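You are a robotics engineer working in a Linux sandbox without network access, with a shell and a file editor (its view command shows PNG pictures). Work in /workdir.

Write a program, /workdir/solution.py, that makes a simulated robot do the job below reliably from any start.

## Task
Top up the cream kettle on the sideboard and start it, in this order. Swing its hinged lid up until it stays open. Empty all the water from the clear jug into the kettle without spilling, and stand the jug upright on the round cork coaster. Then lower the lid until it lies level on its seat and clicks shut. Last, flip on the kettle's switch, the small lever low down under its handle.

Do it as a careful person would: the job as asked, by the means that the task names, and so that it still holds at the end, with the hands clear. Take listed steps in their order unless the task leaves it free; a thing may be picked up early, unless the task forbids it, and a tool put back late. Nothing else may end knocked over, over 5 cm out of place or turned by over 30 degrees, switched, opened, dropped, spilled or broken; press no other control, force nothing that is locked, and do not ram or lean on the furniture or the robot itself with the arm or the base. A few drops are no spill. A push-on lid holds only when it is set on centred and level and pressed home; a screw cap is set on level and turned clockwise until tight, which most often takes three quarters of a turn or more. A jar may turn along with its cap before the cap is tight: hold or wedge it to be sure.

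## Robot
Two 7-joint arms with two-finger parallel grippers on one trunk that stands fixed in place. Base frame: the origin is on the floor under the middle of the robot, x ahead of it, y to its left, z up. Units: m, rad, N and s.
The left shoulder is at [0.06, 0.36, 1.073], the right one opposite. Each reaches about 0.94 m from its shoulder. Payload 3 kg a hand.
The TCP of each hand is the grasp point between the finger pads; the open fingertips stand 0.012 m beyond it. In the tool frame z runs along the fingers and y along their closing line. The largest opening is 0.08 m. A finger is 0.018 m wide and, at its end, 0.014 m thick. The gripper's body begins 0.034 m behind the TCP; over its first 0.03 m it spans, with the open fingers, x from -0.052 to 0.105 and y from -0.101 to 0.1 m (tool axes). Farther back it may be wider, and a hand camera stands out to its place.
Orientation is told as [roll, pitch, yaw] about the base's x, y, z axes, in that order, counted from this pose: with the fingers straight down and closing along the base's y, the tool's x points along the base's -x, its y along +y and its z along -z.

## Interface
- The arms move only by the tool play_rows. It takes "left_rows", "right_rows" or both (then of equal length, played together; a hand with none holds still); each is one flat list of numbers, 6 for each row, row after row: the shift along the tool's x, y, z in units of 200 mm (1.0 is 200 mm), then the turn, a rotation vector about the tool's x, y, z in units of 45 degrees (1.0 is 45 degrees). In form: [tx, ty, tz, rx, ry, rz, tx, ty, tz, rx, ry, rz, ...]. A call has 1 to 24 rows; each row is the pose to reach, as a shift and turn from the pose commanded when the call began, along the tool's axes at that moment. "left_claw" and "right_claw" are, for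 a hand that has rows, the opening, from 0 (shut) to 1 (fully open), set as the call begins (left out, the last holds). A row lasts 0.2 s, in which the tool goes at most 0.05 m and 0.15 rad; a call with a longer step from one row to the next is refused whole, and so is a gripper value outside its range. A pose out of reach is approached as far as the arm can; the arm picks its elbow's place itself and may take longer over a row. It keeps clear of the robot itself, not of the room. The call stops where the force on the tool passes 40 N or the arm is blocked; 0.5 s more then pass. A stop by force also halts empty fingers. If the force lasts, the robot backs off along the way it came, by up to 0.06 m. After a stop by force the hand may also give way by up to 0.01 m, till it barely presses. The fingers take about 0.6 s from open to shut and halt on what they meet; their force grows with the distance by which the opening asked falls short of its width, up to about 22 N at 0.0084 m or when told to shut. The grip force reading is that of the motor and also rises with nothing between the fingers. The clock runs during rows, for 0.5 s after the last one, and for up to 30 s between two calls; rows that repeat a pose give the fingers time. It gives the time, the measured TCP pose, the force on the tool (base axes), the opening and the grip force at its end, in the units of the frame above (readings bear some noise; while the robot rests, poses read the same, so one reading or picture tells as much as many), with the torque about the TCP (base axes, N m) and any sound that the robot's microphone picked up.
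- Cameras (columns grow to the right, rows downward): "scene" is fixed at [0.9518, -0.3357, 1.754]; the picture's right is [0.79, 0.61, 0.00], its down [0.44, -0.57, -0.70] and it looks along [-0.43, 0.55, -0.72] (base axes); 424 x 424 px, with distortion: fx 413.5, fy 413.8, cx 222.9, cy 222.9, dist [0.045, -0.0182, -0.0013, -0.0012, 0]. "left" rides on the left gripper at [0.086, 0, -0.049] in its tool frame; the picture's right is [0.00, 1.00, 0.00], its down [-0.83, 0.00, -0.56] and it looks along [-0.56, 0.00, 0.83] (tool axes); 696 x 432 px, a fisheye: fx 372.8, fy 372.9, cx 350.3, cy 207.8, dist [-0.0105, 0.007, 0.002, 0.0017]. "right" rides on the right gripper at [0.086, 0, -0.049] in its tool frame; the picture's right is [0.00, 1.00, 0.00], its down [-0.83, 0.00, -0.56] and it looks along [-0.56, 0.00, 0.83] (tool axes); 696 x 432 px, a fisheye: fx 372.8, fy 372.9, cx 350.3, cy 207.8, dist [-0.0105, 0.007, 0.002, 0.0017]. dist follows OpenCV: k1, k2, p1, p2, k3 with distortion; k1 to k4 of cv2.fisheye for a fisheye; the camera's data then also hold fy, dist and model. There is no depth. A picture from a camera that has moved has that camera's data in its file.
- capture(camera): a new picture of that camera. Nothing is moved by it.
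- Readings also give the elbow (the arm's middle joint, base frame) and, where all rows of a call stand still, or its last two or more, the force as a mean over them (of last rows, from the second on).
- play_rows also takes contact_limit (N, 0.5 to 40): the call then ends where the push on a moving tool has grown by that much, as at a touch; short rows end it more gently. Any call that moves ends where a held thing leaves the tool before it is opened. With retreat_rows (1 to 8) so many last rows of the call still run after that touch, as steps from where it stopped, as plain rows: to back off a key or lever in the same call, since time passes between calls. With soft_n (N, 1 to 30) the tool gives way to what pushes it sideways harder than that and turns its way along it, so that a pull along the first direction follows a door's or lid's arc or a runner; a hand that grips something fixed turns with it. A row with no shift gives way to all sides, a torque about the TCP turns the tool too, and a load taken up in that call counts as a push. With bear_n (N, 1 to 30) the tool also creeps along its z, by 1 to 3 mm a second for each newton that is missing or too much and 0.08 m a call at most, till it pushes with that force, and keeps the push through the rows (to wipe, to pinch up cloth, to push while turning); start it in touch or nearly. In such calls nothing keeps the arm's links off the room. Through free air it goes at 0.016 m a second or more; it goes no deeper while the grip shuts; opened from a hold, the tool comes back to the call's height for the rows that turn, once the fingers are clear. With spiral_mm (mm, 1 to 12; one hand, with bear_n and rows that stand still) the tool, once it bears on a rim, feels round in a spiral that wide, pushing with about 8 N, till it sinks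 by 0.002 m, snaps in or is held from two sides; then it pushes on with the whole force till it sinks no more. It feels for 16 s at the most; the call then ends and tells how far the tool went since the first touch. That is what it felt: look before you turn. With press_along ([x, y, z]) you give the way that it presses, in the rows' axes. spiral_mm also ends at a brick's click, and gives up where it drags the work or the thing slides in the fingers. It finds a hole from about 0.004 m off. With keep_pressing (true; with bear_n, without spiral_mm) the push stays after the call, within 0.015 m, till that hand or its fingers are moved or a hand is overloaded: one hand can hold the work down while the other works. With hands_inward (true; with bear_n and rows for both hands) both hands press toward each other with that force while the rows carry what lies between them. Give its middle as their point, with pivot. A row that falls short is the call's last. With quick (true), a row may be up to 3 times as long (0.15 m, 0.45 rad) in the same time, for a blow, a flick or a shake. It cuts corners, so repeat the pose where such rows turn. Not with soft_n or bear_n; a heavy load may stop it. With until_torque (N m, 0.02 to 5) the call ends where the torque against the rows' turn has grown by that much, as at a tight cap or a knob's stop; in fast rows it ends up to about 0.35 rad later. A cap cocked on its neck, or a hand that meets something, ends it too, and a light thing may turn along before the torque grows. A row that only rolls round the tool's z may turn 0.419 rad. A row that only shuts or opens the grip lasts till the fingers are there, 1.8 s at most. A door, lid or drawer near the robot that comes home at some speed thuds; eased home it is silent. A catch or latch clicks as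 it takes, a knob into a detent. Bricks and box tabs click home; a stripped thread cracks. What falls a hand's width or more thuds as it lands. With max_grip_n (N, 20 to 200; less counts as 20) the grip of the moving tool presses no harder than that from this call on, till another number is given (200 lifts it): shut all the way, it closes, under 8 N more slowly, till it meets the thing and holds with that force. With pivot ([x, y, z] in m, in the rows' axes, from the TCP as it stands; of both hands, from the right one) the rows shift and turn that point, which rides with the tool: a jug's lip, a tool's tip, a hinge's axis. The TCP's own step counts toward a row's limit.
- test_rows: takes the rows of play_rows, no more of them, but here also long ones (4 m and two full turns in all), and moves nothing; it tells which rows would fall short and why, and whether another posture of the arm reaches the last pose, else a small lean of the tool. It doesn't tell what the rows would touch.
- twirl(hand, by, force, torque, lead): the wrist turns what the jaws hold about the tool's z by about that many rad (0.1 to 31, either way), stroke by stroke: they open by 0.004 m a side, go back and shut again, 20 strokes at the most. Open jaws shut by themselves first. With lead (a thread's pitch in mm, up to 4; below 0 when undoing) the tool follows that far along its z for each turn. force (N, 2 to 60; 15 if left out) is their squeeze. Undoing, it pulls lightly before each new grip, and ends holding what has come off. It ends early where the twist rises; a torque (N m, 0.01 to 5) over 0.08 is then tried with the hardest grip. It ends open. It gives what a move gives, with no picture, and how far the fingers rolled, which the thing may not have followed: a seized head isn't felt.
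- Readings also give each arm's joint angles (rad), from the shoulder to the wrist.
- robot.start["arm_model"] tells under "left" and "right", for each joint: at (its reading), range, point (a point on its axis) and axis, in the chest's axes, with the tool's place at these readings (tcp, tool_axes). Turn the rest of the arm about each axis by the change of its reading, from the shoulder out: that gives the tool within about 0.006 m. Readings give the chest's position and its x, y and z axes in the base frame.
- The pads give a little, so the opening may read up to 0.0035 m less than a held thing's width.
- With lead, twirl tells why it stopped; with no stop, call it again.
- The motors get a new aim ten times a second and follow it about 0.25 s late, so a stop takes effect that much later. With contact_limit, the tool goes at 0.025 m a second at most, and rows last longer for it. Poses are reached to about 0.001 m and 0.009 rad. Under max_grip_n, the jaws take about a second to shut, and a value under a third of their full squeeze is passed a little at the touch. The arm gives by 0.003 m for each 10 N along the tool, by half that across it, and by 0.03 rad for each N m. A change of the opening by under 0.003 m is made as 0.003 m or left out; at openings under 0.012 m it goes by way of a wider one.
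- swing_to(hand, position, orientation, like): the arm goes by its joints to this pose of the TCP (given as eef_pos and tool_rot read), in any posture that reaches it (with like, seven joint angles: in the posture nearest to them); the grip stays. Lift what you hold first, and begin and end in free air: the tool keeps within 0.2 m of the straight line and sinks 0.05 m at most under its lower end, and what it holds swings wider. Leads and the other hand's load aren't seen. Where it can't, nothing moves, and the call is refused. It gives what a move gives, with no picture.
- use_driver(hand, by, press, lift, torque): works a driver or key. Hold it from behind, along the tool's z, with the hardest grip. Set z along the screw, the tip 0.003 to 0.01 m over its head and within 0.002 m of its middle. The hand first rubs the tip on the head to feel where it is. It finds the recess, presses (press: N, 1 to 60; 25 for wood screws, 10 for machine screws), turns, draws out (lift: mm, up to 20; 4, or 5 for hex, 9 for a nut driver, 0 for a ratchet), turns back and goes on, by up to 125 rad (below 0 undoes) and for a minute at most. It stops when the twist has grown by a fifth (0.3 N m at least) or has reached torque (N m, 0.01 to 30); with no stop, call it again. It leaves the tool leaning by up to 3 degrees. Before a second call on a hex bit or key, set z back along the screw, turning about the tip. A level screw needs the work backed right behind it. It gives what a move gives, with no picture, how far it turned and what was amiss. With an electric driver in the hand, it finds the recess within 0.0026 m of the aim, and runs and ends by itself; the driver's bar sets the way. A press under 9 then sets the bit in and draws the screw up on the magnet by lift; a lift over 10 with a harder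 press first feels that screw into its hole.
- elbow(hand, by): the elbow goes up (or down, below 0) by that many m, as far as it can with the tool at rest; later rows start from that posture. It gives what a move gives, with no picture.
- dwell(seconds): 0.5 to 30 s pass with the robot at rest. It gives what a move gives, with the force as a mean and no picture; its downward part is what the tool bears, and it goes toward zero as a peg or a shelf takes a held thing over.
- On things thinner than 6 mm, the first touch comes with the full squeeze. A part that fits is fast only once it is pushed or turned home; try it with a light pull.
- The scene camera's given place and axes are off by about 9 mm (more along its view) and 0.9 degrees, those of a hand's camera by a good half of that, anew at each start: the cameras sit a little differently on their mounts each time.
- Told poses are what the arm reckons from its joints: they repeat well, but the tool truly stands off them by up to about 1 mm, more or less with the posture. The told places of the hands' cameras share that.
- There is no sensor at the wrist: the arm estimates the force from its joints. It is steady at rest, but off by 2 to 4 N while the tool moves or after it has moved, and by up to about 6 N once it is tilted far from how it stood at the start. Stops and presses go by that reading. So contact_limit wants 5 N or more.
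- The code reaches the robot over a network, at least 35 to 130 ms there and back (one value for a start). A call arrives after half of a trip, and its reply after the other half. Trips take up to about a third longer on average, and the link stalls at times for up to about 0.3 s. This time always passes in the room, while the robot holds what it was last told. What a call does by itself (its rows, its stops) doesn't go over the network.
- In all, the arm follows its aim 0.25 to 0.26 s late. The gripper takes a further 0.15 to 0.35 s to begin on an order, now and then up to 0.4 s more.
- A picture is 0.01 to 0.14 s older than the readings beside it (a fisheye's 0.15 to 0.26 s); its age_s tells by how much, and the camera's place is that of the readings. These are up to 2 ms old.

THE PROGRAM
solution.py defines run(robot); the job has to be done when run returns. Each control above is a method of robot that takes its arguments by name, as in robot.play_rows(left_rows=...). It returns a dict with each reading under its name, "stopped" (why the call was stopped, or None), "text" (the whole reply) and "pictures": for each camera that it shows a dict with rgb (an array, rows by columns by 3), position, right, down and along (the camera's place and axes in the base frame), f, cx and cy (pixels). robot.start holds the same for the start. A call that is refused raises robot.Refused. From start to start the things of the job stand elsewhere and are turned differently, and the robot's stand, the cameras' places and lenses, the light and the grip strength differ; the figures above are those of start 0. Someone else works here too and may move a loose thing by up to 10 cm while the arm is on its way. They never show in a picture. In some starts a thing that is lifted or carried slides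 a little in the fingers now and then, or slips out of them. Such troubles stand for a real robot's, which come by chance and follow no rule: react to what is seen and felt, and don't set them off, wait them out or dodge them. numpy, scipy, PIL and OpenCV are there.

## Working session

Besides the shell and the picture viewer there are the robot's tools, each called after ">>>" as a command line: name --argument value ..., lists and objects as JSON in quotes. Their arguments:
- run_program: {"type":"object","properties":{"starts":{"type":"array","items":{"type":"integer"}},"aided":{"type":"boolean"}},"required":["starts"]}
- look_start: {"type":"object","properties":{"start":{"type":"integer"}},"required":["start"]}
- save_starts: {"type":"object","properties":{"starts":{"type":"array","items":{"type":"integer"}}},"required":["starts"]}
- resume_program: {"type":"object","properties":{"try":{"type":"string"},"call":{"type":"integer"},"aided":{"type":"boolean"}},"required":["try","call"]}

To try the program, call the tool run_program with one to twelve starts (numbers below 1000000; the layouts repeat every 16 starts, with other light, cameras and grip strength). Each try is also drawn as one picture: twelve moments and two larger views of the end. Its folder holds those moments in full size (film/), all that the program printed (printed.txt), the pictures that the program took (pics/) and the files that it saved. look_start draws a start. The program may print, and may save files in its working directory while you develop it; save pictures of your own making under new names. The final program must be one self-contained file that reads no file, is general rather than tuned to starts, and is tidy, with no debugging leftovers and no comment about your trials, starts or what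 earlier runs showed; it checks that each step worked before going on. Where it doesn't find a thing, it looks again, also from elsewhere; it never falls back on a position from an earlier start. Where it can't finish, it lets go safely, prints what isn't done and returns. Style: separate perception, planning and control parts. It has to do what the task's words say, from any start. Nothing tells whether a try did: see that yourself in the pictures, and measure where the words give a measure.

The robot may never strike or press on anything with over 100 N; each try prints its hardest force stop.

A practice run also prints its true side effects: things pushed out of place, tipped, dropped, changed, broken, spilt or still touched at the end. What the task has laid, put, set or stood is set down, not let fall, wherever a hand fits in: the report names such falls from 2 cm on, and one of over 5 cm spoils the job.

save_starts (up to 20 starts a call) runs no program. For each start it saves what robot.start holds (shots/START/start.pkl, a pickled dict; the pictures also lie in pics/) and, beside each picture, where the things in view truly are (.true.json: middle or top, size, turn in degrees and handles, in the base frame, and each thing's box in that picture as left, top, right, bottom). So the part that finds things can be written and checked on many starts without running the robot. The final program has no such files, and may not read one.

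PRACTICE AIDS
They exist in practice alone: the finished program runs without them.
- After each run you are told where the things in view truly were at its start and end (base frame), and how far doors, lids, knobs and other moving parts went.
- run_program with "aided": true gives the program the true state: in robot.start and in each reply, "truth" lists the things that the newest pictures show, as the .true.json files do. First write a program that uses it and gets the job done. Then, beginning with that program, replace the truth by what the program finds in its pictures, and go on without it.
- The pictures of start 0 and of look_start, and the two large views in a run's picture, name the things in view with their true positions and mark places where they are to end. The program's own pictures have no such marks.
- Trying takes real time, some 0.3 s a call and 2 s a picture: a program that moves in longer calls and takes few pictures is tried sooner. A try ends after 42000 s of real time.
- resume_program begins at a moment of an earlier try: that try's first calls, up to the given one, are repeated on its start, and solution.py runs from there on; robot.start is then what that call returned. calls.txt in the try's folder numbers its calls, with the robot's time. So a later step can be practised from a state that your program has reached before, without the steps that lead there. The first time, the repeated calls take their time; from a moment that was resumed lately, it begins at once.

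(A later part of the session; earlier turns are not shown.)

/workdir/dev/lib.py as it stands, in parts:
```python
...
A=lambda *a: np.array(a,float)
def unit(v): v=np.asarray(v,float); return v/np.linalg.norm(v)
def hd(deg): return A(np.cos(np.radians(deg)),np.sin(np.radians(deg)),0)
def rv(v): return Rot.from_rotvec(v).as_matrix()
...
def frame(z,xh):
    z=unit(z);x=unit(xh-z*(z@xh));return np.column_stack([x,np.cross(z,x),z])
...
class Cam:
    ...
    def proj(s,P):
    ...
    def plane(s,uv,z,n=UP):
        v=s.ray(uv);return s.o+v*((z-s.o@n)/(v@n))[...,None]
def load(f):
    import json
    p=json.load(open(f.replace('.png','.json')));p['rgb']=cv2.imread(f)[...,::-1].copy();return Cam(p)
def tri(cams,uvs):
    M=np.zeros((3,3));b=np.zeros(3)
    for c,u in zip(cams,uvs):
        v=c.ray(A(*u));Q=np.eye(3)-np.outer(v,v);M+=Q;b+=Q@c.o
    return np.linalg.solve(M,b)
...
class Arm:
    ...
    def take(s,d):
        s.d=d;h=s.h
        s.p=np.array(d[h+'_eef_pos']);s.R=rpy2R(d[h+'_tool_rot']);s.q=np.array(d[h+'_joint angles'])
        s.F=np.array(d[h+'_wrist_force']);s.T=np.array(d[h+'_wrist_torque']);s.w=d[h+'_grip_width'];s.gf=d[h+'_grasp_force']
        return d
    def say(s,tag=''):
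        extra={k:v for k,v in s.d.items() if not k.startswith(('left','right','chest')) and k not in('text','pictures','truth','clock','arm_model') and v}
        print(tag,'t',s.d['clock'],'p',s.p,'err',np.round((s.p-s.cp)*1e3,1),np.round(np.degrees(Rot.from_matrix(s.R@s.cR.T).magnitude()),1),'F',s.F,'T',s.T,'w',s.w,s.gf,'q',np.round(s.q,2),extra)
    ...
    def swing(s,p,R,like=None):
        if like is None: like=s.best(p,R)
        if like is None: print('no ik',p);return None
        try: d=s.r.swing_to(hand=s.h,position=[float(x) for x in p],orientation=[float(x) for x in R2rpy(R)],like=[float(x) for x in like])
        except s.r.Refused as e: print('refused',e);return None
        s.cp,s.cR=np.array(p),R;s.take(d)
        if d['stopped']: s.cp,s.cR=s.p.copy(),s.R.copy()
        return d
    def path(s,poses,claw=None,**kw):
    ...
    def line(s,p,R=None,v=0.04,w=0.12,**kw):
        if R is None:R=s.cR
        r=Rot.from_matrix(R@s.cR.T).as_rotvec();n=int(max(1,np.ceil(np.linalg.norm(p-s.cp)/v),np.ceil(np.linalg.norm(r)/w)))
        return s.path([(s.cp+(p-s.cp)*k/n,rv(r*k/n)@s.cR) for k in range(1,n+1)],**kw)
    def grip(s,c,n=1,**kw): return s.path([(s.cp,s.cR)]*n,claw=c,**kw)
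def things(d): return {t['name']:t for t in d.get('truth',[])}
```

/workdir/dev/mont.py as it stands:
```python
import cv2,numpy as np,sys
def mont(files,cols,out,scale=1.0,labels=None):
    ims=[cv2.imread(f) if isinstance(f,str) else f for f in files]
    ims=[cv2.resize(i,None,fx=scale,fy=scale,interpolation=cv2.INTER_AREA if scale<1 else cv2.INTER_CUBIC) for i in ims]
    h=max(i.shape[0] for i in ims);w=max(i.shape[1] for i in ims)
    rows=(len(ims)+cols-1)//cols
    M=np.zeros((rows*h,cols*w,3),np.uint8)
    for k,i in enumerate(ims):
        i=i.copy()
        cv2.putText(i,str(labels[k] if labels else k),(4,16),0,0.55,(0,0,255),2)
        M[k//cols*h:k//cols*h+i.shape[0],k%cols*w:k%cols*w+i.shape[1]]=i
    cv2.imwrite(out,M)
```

View /workdir/dev/a.png

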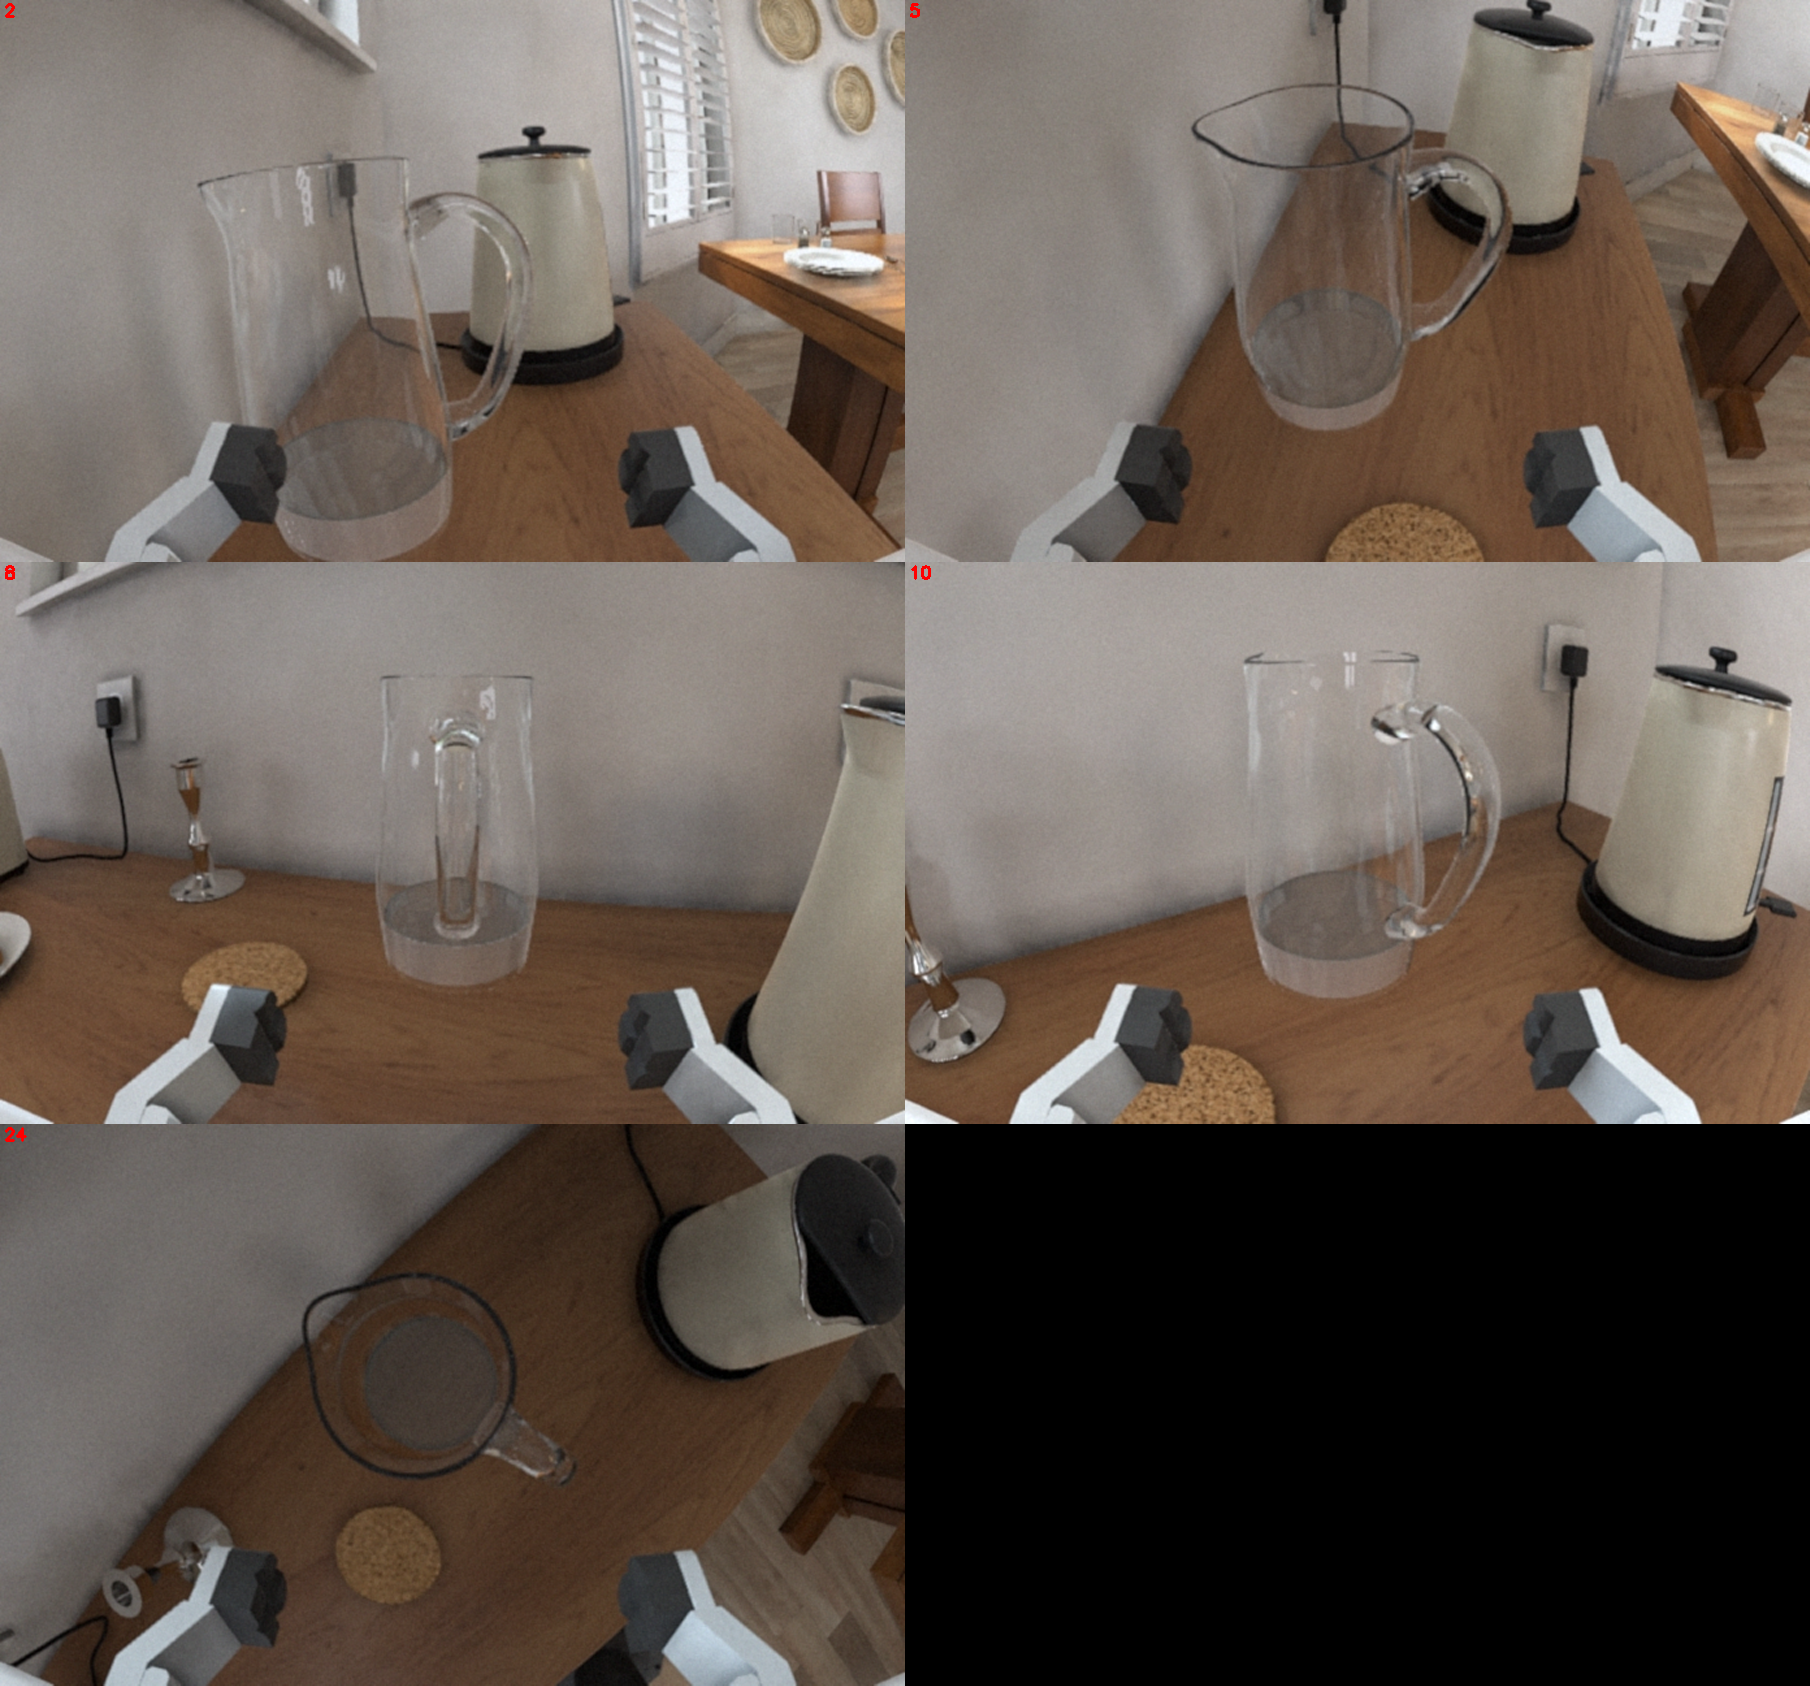

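View /workdir/dev/b.png

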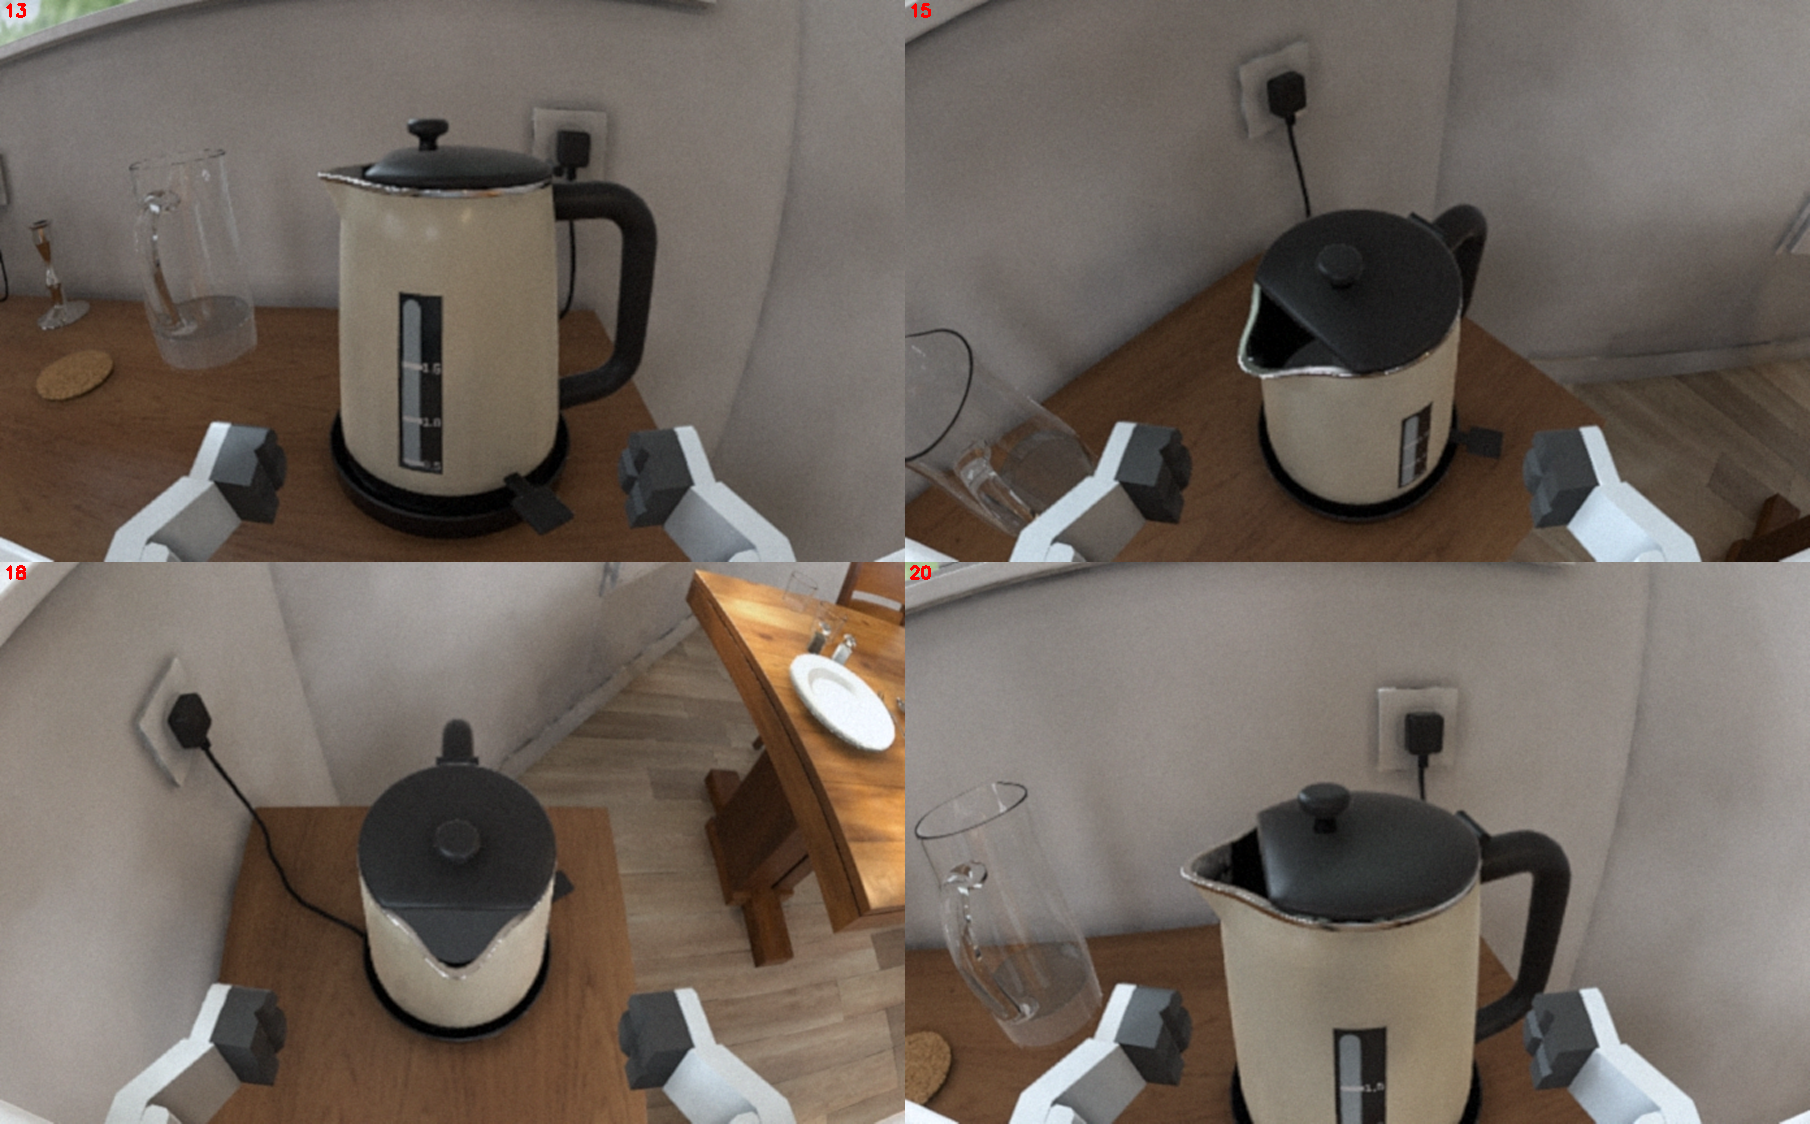

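```bash
cd /workdir; cat > dev/rect.py <<'E'
import sys;sys.path.insert(0,'/workdir/dev')
from mont import *
from lib import *
def rect(c,o,ex,ey,xr,yr,s=3000,grid=0.02,gain=1.5):
    xs=np.arange(xr[0],xr[1],1/s);ys=np.arange(yr[1],yr[0],-1/s)
    P=o+xs[None,:,None]*ex+ys[:,None,None]*ey
    uv=c.proj(P).astype(np.float32)
    im=cv2.remap(np.ascontiguousarray(c.rgb[...,::-1]),uv[...,0],uv[...,1],cv2.INTER_CUBIC)
    im=np.clip(255*(im/255.)**(1/gain),0,255).astype(np.uint8)
    if grid:
      for x in np.arange(np.ceil(xr[0]/grid),xr[1]/grid)*grid:
        for y in np.arange(np.ceil(yr[0]/grid),yr[1]/grid)*grid:
            cv2.circle(im,(int(round((x-xr[0])*s)),int(round((yr[1]-y)*s))),1,(0,255,0),-1)
            if x<xr[0]+grid*.99: cv2.putText(im,'%d'%round(y*1e3),(0,int((yr[1]-y)*s)),0,0.35,(255,0,0))
        cv2.putText(im,'%d'%round(x*1e3),(int((x-xr[0])*s)-8,im.shape[0]-3),0,0.35,(255,0,0))
    return im
E
python3 - <<'E'
import sys;sys.path.insert(0,'/workdir/dev')
from rect import *
P='/workdir/runs/003_start0/pics/'
L=lambda i:load(P+f'{i:03d}_left.png')
J=A(0.751,0.406,0.82);h=hd(-123)
K=A(0.8618,0.1397,0.82);f=hd(-45)
ims=[rect(L(2),J,h,UP,(-.1,.1),(0,.22)),rect(L(8),J-h*0.024,hd(-33),UP,(-.1,.1),(-0.0,.22)),rect(L(24),J+UP*0.209,h,hd(-33),(-.1,.1),(-.1,.1)),
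rect(L(13),K,f,UP,(-.08,.12),(0.08,.28)),rect(L(18),K+UP*0.213,f,hd(45),(-.1,.1),(-.1,.1)),rect(L(13),K+UP*0.042,hd(-105),hd(-15),(0,.2),(-.1,.1),gain=2)]
mont(ims,3,'/workdir/dev/a.png')
c=L(18)
for uv in [(258,807-562),(608,808-562),(222,965-562),(633,990-562)]:
    p=c.plane(A(*uv)/1.3,0.82);print(p,(p-K)@hd(45),(p-K)@hd(135))
s=tri([L(2),L(13)],[A(375,70)/1.3,A(714,2)/1.3]);print('sill end',s,(s-K)@hd(45),(s-K)@hd(135))
s=tri([L(18),L(13)],[A(190,720-562)/1.3,A(573,148)/1.3]);print('plug',s,(s-K)@hd(45),(s-K)@hd(135))
s=tri([L(18),L(13)],[A(176,657-562)/1.3,A(607,112)/1.3]);print('socket',s,(s-K)@hd(45),(s-K)@hd(135))
E
```

```text
[1.15187659 0.18908623 0.82      ] 0.2400364644246927 -0.17019378419010817
[ 0.85101644 -0.10620985  0.82      ] -0.18150964764775832 -0.16625939302588302
[1.01325737 0.33218559 0.82      ] 0.24320439707784083 0.029011330376580432
[0.7012531  0.05170419 0.82      ] -0.17574623516310683 0.05130136158168865
sill end [1.21648327 0.09429495 1.2019397 ] 0.21869273153232002 -0.28290516293614965
plug [1.1106779  0.21189451 1.01764929] 0.22703247270313018 -0.12493402403239583
socket [1.14908884 0.19327328 1.05827169] 0.24102592023203412 -0.16526185940292187
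```

View /workdir/dev/a.png

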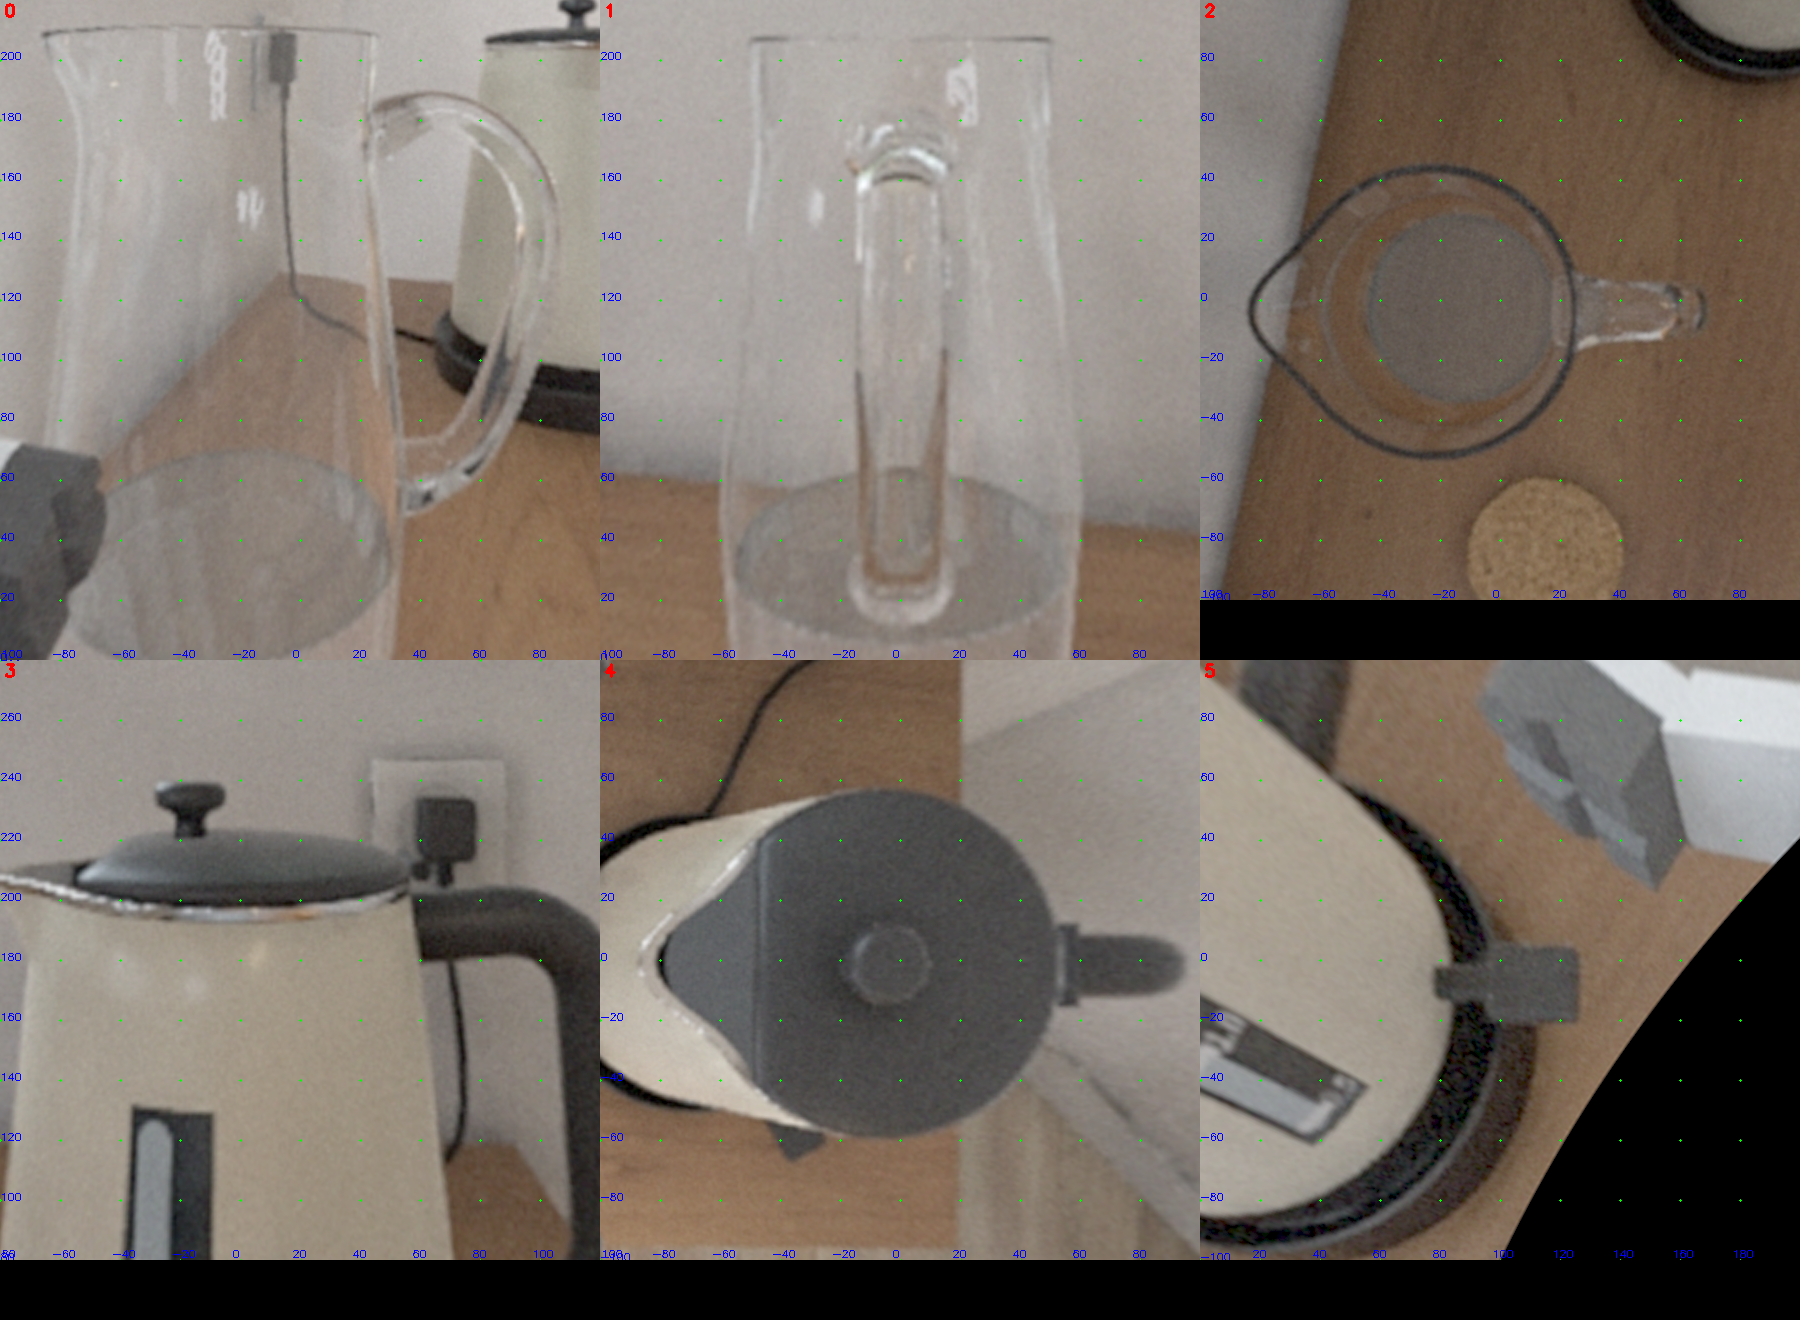

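```bash
cd /workdir; cat >> dev/lib.py <<'E'
def jug(d):
    t=things(d)['water jug'];h=hd(t['yaw']);return np.array(t['centre'])*A(1,1,0)-h*0.025+UP*t['foot_top_z'][0],h
def js(a,tag):
    a.say(tag);t=things(a.d).get('water jug')
    if t: print('    jug',{k:v for k,v in t.items() if k not in('name','box','size')})
E
cat > dev/e2.py <<'E'
def run(robot):
    a=Arm(robot);J,h=jug(robot.start);s=np.cross(UP,h)
    def dw(tag): a.take(robot.dwell(seconds=1.5));js(a,tag)
    # rim grip at the side
    R=frame(-UP,h);p=J+s*0.0475+UP*0.19
    a.line(p+UP*0.06,R,claw=0.5);a.line(p,v=0.02);dw('at rim')
    a.grip(0);dw('gripped')
    a.line(p+UP*0.04,v=0.01);dw('lifted');robot.capture(camera='scene');dw('later')
    a.line(p,v=0.01);dw('down');a.grip(0.5);a.line(p+UP*0.1)
    J,h=jug(a.d)
    z=unit(-h*np.cos(0.6)-UP*np.sin(0.6));R=frame(z,UP);p=J+h*0.103+UP*0.145
    a.line(a.cp+UP*0.1)
    a.swing(p-z*0.05+UP*0.15,R);a.line(p-z*0.05);a.line(p,v=0.01);dw('at handle');robot.capture(camera='left')
    a.grip(0);dw('gripped')
    a.line(p+UP*0.06,v=0.01);dw('lifted');robot.capture(camera='scene');robot.capture(camera='left');dw('later');a.take(robot.dwell(seconds=20));js(a,'20s')
    a.line(p,v=0.01);dw('down');a.grip(0.6);a.line(p-z*0.05);dw('end')
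E
cat dev/lib.py dev/e2.py > solution.py
```

```text
(no output)
```

>>> run_program --starts '[1]' --aided true

```text
start 1: the program ran to its end; ended at 72 s after 32 calls; force stops 1, the hardest at 56 N; side effects: jug is still touched; picture: runs/004_start1/film.png
truly, at the start (base frame, m): kettle lid middle [0.862, 0.14, 1.035], turned to -0.0 degrees (shut 0.0, open 82.0); water jug middle [0.655, 0.284, 0.925], turned -152.0 degrees; kettle middle [0.881, 0.12, 0.934], turned -45.0 degrees; coaster middle [0.537, 0.412, 0.823], turned -5.0 degrees; kettle switch middle [0.83, 0.035, 0.858], turned to 0.0 degrees (shut 0.0, open 14.0)
truly, at the end (base frame, m): kettle lid middle [0.862, 0.14, 1.035], turned to -0.0 degrees (shut 0.0, open 82.0); water jug middle [0.584, 0.233, 0.94], turned -153.0 degrees; kettle middle [0.881, 0.12, 0.934], turned -45.0 degrees; coaster middle [0.537, 0.412, 0.823], turned -5.0 degrees; kettle switch middle [0.83, 0.035, 0.858], turned to 0.0 degrees (shut 0.0, open 14.0); kettle base middle [0.859, 0.142, 0.831], turned -45.0 degrees; top sideboard drawer middle [0.517, 0.439, 0.646], slid to 0.0 (shut 0.0, open 0.318); candlestick middle [0.606, 0.607, 0.89], turned -135.0 degrees
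truly, parts that move: kettle lid turns from 0 (shut) to 82 (open) degrees: -0 at the start, -0 to -0 on the way, -0 at the end; kettle switch turns from 0 (shut) to 14 (open) degrees: 0 at the start, 0 to 0 on the way, 0 at the end; top sideboard drawer slides from 0 (shut) to 318 (open) mm: 0 at the start, 0 to 0 on the way, 0 at the end
 [[0.585, 0.246, 0.991]]}
down t 20.8 p [0.7008 0.2519 1.0151] err [ 1.4 -1.9  5.1] 0.4 F [ 1.5 -2.8 -1. ] T [-0.29 -0.1  -0.11] w 0.0046 28.0 q [ 0.05  0.36  0.13  1.73 -0.06  1.06  0.69] {}
    jug {'centre': [0.66, 0.279, 0.928], 'yaw': -154.0, 'tilt': 3, 'foot_top_z': [0.819, 1.036], 'handles': [[0.587, 0.245, 0.956]]}
at handle t 33.7 p [0.5931 0.239  0.9655] err [-0.4  0.4  0.5] 0.2 F [-1.5  0.1  0.5] T [-0.03  0.07  0.03] w 0.0397 0.1 q [ 0.2   0.06  0.12  2.42 -1.76  0.65 -0.83] {}
    jug {'centre': [0.663, 0.274, 0.925], 'yaw': -153.0, 'tilt': 0, 'foot_top_z': [0.82, 1.03], 'handles': [[0.591, 0.238, 0.954]]}
gripped t 37.0 p [0.5931 0.2389 0.9655] err [-0.4  0.3  0.5] 0.1 F [-1.2 -0.1  0.7] T [-0.22 -0.21 -0.04] w 0.021 27.5 q [ 0.2   0.06  0.12  2.42 -1.76  0.64 -0.83] {}
    jug {'centre': [0.663, 0.274, 0.925], 'yaw': -153.0, 'tilt': 0, 'foot_top_z': [0.82, 1.03], 'handles': [[0.591, 0.238, 0.954]]}
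lifted t 40.9 p [0.5931 0.2385 1.0254] err [-0.4 -0.1  0.4] 0.2 F [ 0.7 -0.9 -9.1] T [-0.03  0.04  0.06] w 0.021 27.8 q [ 0.2  -0.07  0.11  2.43 -1.59  0.61 -1.03] {}
    jug {'centre': [0.634, 0.259, 0.949], 'yaw': -153.0, 'tilt': 30, 'foot_top_z': [0.814, 1.084], 'handles': [[0.585, 0.235, 1.014]]}
later t 43.2 p [0.5931 0.2385 1.0254] err [-0.4 -0.1  0.4] 0.2 F [ 0.6 -0.8 -9. ] T [-0.04  0.05  0.06] w 0.021 28.0 q [ 0.2  -0.07  0.11  2.43 -1.59  0.61 -1.03] {}
    jug {'centre': [0.634, 0.259, 0.949], 'yaw': -153.0, 'tilt': 30, 'foot_top_z': [0.814, 1.084], 'handles': [[0.585, 0.235, 1.014]]}
20s t 63.7 p [0.5931 0.2385 1.0254] err [-0.4 -0.1  0.4] 0.2 F [ 0.7 -0.9 -9.2] T [0.   0.05 0.06] w 0.021 27.9 q [ 0.2  -0.07  0.11  2.43 -1.59  0.61 -1.03] {}
    jug {'centre': [0.634, 0.259, 0.949], 'yaw': -153.0, 'tilt': 30, 'foot_top_z': [0.814, 1.084], 'handles': [[0.585, 0.235, 1.014]]}
down t 67.1 p [0.5904 0.2322 1.0214] err [-2.7 -2.1  4.3] 0.5 F [-0.5 -0.3 -0.4] T [-0.06 -0.09 -0.08] w 0.0 21.9 q [ 0.21 -0.06  0.13  2.44 -1.62  0.64 -0.98] {'stops so far': '1, the hardest at 56 N'}
    jug {'centre': [0.608, 0.244, 0.948], 'yaw': -152.0, 'tilt': 26, 'foot_top_z': [0.814, 1.082], 'handles': [[0.555, 0.215, 1.009]]}
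end t 71.6 p [0.5521 0.2151 1.0009] err [-4.6 -4.8  7.7] 0.3 F [-8.3 -4.3 12.4] T [-0.04  0.34  0.07] w 0.0483 0.1 q [ 0.24 -0.1   0.16  2.52 -1.63  0.68 -0.9 ] {'stops so far': '1, the hardest at 56 N'}
    jug {'centre': [0.584, 0.233, 0.94], 'yaw': -153.0, 'tilt': 14, 'foot_top_z': [0.817, 1.064], 'handles': [[0.521, 0.2, 0.988]]}
```

```bash
cd /workdir; cut -c1-300 $(ls -d runs/* | tail -1)/printed.txt
```

```text
at rim t 7.1 p [0.6986 0.2548 1.0102] err [-0.8  1.   0.2] 0.3 F [ 0.3 -0.7  1.3] T [0.   0.05 0.05] w 0.04 0.1 q [ 0.04  0.36  0.13  1.75 -0.05  1.04  0.68] {}
    jug {'centre': [0.655, 0.284, 0.925], 'yaw': -152.0, 'tilt': 0, 'foot_top_z': [0.82, 1.03], 'handles': [[0.584, 0.246, 0.954]]}
gripped t 10.6 p [0.6977 0.2543 1.0104] err [-1.7  0.5  0.4] 0.8 F [-1.7 -1.4  1.4] T [0.35 0.32 0.38] w 0.0051 28.0 q [ 0.05  0.36  0.13  1.74 -0.06  1.05  0.7 ] {}
    jug {'centre': [0.654, 0.285, 0.925], 'yaw': -153.0, 'tilt': 0, 'foot_top_z': [0.82, 1.031], 'handles': [[0.583, 0.248, 0.954]]}
lifted t 15.0 p [0.6991 0.2539 1.0501] err [-0.3  0.1  0.1] 0.4 F [  0.2   0.4 -12.1] T [-0.4  -0.25 -0.06] w 0.0048 28.2 q [ 0.05  0.32  0.13  1.69 -0.05  1.13  0.68] {}
    jug {'centre': [0.658, 0.28, 0.962], 'yaw': -154.0, 'tilt': 4, 'foot_top_z': [0.853, 1.071], 'handles': [[0.585, 0.246, 0.991]]}
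later t 17.2 p [0.6991 0.2539 1.0501] err [-0.3  0.1  0.1] 0.4 F [  0.3   0.3 -12. ] T [-0.4  -0.23 -0.05] w 0.0048 28.1 q [ 0.05  0.32  0.13  1.69 -0.05  1.13  0.68] {}
    jug {'centre': [0.658, 0.28, 0.962], 'yaw': -154.0, 'tilt': 4, 'foot_top_z': [0.853, 1.071], 'handles': [[0.585, 0.246, 0.991]]}
down t 20.8 p [0.7008 0.2519 1.0151] err [ 1.4 -1.9  5.1] 0.4 F [ 1.5 -2.8 -1. ] T [-0.29 -0.1  -0.11] w 0.0046 28.0 q [ 0.05  0.36  0.13  1.73 -0.06  1.06  0.69] {}
    jug {'centre': [0.66, 0.279, 0.928], 'yaw': -154.0, 'tilt': 3, 'foot_top_z': [0.819, 1.036], 'handles': [[0.587, 0.245, 0.956]]}
at handle t 33.7 p [0.5931 0.239  0.9655] err [-0.4  0.4  0.5] 0.2 F [-1.5  0.1  0.5] T [-0.03  0.07  0.03] w 0.0397 0.1 q [ 0.2   0.06  0.12  2.42 -1.76  0.65 -0.83] {}
    jug {'centre': [0.663, 0.274, 0.925], 'yaw': -153.0, 'tilt': 0, 'foot_top_z': [0.82, 1.03], 'handles': [[0.591, 0.238, 0.954]]}
gripped t 37.0 p [0.5931 0.2389 0.9655] err [-0.4  0.3  0.5] 0.1 F [-1.2 -0.1  0.7] T [-0.22 -0.21 -0.04] w 0.021 27.5 q [ 0.2   0.06  0.12  2.42 -1.76  0.64 -0.83] {}
    jug {'centre': [0.663, 0.274, 0.925], 'yaw': -153.0, 'tilt': 0, 'foot_top_z': [0.82, 1.03], 'handles': [[0.591, 0.238, 0.954]]}
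lifted t 40.9 p [0.5931 0.2385 1.0254] err [-0.4 -0.1  0.4] 0.2 F [ 0.7 -0.9 -9.1] T [-0.03  0.04  0.06] w 0.021 27.8 q [ 0.2  -0.07  0.11  2.43 -1.59  0.61 -1.03] {}
    jug {'centre': [0.634, 0.259, 0.949], 'yaw': -153.0, 'tilt': 30, 'foot_top_z': [0.814, 1.084], 'handles': [[0.585, 0.235, 1.014]]}
later t 43.2 p [0.5931 0.2385 1.0254] err [-0.4 -0.1  0.4] 0.2 F [ 0.6 -0.8 -9. ] T [-0.04  0.05  0.06] w 0.021 28.0 q [ 0.2  -0.07  0.11  2.43 -1.59  0.61 -1.03] {}
    jug {'centre': [0.634, 0.259, 0.949], 'yaw': -153.0, 'tilt': 30, 'foot_top_z': [0.814, 1.084], 'handles': [[0.585, 0.235, 1.014]]}
20s t 63.7 p [0.5931 0.2385 1.0254] err [-0.4 -0.1  0.4] 0.2 F [ 0.7 -0.9 -9.2] T [0.   0.05 0.06] w 0.021 27.9 q [ 0.2  -0.07  0.11  2.43 -1.59  0.61 -1.03] {}
    jug {'centre': [0.634, 0.259, 0.949], 'yaw': -153.0, 'tilt': 30, 'foot_top_z': [0.814, 1.084], 'handles': [[0.585, 0.235, 1.014]]}
down t 67.1 p [0.5904 0.2322 1.0214] err [-2.7 -2.1  4.3] 0.5 F [-0.5 -0.3 -0.4] T [-0.06 -0.09 -0.08] w 0.0 21.9 q [ 0.21 -0.06  0.13  2.44 -1.62  0.64 -0.98] {'stops so far': '1, the hardest at 56 N'}
    jug {'centre': [0.608, 0.244, 0.948], 'yaw': -152.0, 'tilt': 26, 'foot_top_z': [0.814, 1.082], 'handles': [[0.555, 0.215, 1.009]]}
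end t 71.6 p [0.5521 0.2151 1.0009] err [-4.6 -4.8  7.7] 0.3 F [-8.3 -4.3 12.4] T [-0.04  0.34  0.07] w 0.0483 0.1 q [ 0.24 -0.1   0.16  2.52 -1.63  0.68 -0.9 ] {'stops so far': '1, the hardest at 56 N'}
    jug {'centre': [0.584, 0.233, 0.94], 'yaw': -153.0, 'tilt': 14, 'foot_top_z': [0.817, 1.064], 'handles': [[0.521, 0.2, 0.988]]}
```

```bash
cd /workdir; cat >> dev/lib.py <<'E'
def js(a,tag):
    t=things(a.d).get('water jug')
    ex=(a.d['stopped'] or '')[:70]+' '.join(f'{k}:{v}' for k,v in a.d.items() if 'sound' in k or 'hear' in k)
    print(f"{tag:9s} t{a.d['clock']} p{np.round(a.p,3)} F{a.F} T{a.T} w{a.w} {a.gf} q{np.round(a.q,1)}",(t['centre'],t['yaw'],t['tilt'],t['foot_top_z'][0],'hInTool',np.round(a.R.T@(np.array(t['handles'][0])-a.p)*1e3),'cInTool',np.round(a.R.T@(np.array(t['centre'])-a.p)*1e3)) if t else '',ex)
E
cat > dev/e3.py <<'E'
def run(robot):
    a=Arm(robot);J,h=jug(robot.start);s=np.cross(UP,h)
    def dw(tag): a.take(robot.dwell(seconds=1.));js(a,tag)
    R=frame(-UP,h);p=J-s*0.0475+UP*0.187
    a.line(p+UP*0.07,R,claw=0.5);a.line(p,v=0.02);dw('at rim')
    a.grip(0);dw('gripped')
    a.line(p+UP*0.04,v=0.01);dw('lifted')
    a.line(p+UP*0.025,v=0.01);dw('lowered')
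    S=A(0.68,0.3,0.82);dy=np.radians(-137)
    a.path([(J+(S-J)*k+rv(UP*dy*k)@(p-J)+UP*0.025,rv(UP*dy*k)@R) for k in np.linspace(0,1,25)[1:]]);dw('moved')
    a.line(a.cp-UP*0.023,v=0.01);dw('down');a.grip(0.5);a.line(a.cp+UP*0.12);dw('released')
    J,h=jug(a.d);s=np.cross(UP,h)
    p=J+h*0.103+UP*0.12
    R=rv(s*np.radians(10))@rv(UP*np.radians(-13))@rv(h*np.radians(15))@frame(-s,UP)
    z=R[:,2];print(R)
    a.swing(p-z*0.08+UP*0.2,R);dw('above');a.line(p-z*0.08);dw('pre');robot.capture(camera='left');a.line(p-z*0.002,v=0.01,claw=0.42);dw('at handle');robot.capture(camera='left')
    a.grip(0);dw('gripped')
    p=a.cp
    a.line(p+UP*0.03,v=0.01);dw('lifted')
    a.line(p+UP*0.06,v=0.01);dw('lifted')
    a.line(p+UP*0.2,v=0.01);dw('lifted');robot.capture(camera='scene');robot.capture(camera='left')
    for t in (20,40,60,70,40,0):
        a.line(a.cp,rv(-s*np.radians(t))@R,w=0.07);dw(f'tilt{t}')
        if t==70: robot.capture(camera='scene');robot.capture(camera='left')
E
cat dev/lib.py dev/e3.py > solution.py
cat > dev/last.sh <<'E'
#!/bin/bash
cut -c1-${1:-300} $(ls -d /workdir/runs/* | tail -1)/printed.txt | sed 's/array//g; s/  */ /g'
E
chmod +x dev/last.sh
```

```text
(no output)
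```

>>> run_program --starts '[0]' --aided true

```text
start 0: the program ran to its end; ended at 76 s after 48 calls; force stops 0; side effects: none; picture: runs/005_start0/film.png
truly, at the start (base frame, m): kettle lid middle [0.862, 0.14, 1.035], turned to -0.0 degrees (shut 0.0, open 82.0); water jug middle [0.751, 0.406, 0.925], turned -123.0 degrees; kettle middle [0.881, 0.12, 0.934], turned -45.0 degrees; coaster middle [0.603, 0.469, 0.823], turned 126.0 degrees; kettle switch middle [0.83, 0.035, 0.858], turned to 0.0 degrees (shut 0.0, open 14.0)
truly, at the end (base frame, m): kettle lid middle [0.862, 0.14, 1.035], turned to -0.0 degrees (shut 0.0, open 82.0); water jug middle [0.697, 0.326, 0.925], turned 102.0 degrees; kettle middle [0.881, 0.12, 0.934], turned -45.0 degrees; coaster middle [0.603, 0.469, 0.823], turned 126.0 degrees; kettle switch middle [0.83, 0.035, 0.858], turned to 0.0 degrees (shut 0.0, open 14.0); candlestick middle [0.595, 0.672, 0.89], turned -135.0 degrees
truly, parts that move: kettle lid turns from 0 (shut) to 82 (open) degrees: -0 at the start, -0 to -0 on the way, -0 at the end; kettle switch turns from 0 (shut) to 14 (open) degrees: 0 at the start, 0 to 0 on the way, 0 at the end; top sideboard drawer slides from 0 (shut) to 318 (open) mm: 0 at the start, 0 to 0 on the way, 0 at the end
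  -4.,  63.]), 'cInTool', array([-49.,  68.,  92.])) 
gripped   t45.2 p[0.621 0.407 0.981] F[-1.1 -2.9 -1.7] T[-0.1  -0.21  0.29] w0.0 16.9 q[-1.9 -0.2  1.8  2.5  2.9  0.8  0.6] ([0.697, 0.326, 0.925], 102.0, 0, 0.82, 'hInTool', array([-12.,  -4.,  63.]), 'cInTool', array([-49.,  68.,  92.])) 
lifted    t48.1 p[0.621 0.407 1.01 ] F[-0.7 -2.1 -2.5] T[ 0.   -0.45  0.22] w0.0 16.7 q[-1.5 -0.1  1.4  2.5  2.8  0.7  0.5] ([0.697, 0.326, 0.925], 102.0, 0, 0.82, 'hInTool', array([-40.,  -9.,  70.]), 'cInTool', array([-77.,  63.,  98.])) 
lifted    t50.9 p[0.622 0.407 1.04 ] F[-0.7 -3.1 -3.9] T[-0.13 -0.41  0.18] w0.0 17.3 q[-1.4 -0.3  1.3  2.5  2.8  0.7  0.7] ([0.697, 0.326, 0.925], 102.0, 0, 0.82, 'hInTool', array([-69., -15.,  76.]), 'cInTool', array([-106.,   58.,  104.])) 
lifted    t56.0 p[0.623 0.407 1.18 ] F[-0.6 -2.6 -2.3] T[-0.25 -0.19  0.22] w0.0 17.0 q[-1.  -0.5  0.9  2.4  2.4  0.5  1.2] ([0.697, 0.326, 0.925], 102.0, 0, 0.82, 'hInTool', array([-204.,  -38.,  107.]), 'cInTool', array([-240.,   34.,  135.])) 
tilt20    t59.2 p[0.622 0.407 1.18 ] F[-1.4 -1.8 -3. ] T[-0.15 -0.23  0.15] w0.0 17.7 q[-1.1 -0.5  1.   2.3  2.3  0.4  1. ] ([0.697, 0.326, 0.925], 102.0, 0, 0.82, 'hInTool', array([-195.,   37.,  123.]), 'cInTool', array([-204.,  119.,  146.])) 
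tilt40    t62.4 p[0.623 0.408 1.18 ] F[-0.6 -1.3 -2.5] T[-0.01 -0.44  0.16] w0.0 17.1 q[-1.2 -0.6  1.2  2.3  2.3  0.3  0.8] ([0.697, 0.326, 0.925], 102.0, 0, 0.82, 'hInTool', array([-160.,  109.,  129.]), 'cInTool', array([-140.,  191.,  145.])) 
tilt60    t65.5 p[0.622 0.408 1.18 ] F[-0.6 -1.1 -2.7] T[-0.02 -0.33  0.13] w0.0 16.9 q[-1.3 -0.8  1.3  2.3  2.2  0.2  0.7] ([0.697, 0.326, 0.925], 102.0, 0, 0.82, 'hInTool', array([-105.,  163.,  128.]), 'cInTool', array([-59., 236., 135.])) 
tilt70    t68.2 p[0.623 0.408 1.18 ] F[-0.7 -1.  -1.2] T[-0.05 -0.24  0.1 ] w0.0 17.0 q[-1.4 -0.9  1.3  2.3  2.2  0.2  0.6] ([0.697, 0.326, 0.925], 102.0, 0, 0.82, 'hInTool', array([-72., 184., 124.]), 'cInTool', array([-14., 247., 126.])) 
tilt40    t72.0 p[0.623 0.407 1.18 ] F[ 0.2  0.1 -2.3] T[-0.23 -0.42  0.05] w0.0 17.5 q[-1.2 -0.6  1.2  2.3  2.3  0.3  0.8] ([0.697, 0.326, 0.925], 102.0, 0, 0.82, 'hInTool', array([-161.,  109.,  130.]), 'cInTool', array([-140.,  191.,  145.])) 
tilt0     t76.2 p[0.623 0.407 1.18 ] F[ 0.2 -2.9 -4. ] T[-0.12 -0.36  0.3 ] w0.0 16.6 q[-1.  -0.5  0.9  2.4  2.4  0.5  1.2] ([0.697, 0.326, 0.925], 102.0, 0, 0.82, 'hInTool', array([-203.,  -38.,  107.]), 'cInTool', array([-240.,   34.,  136.]))
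```

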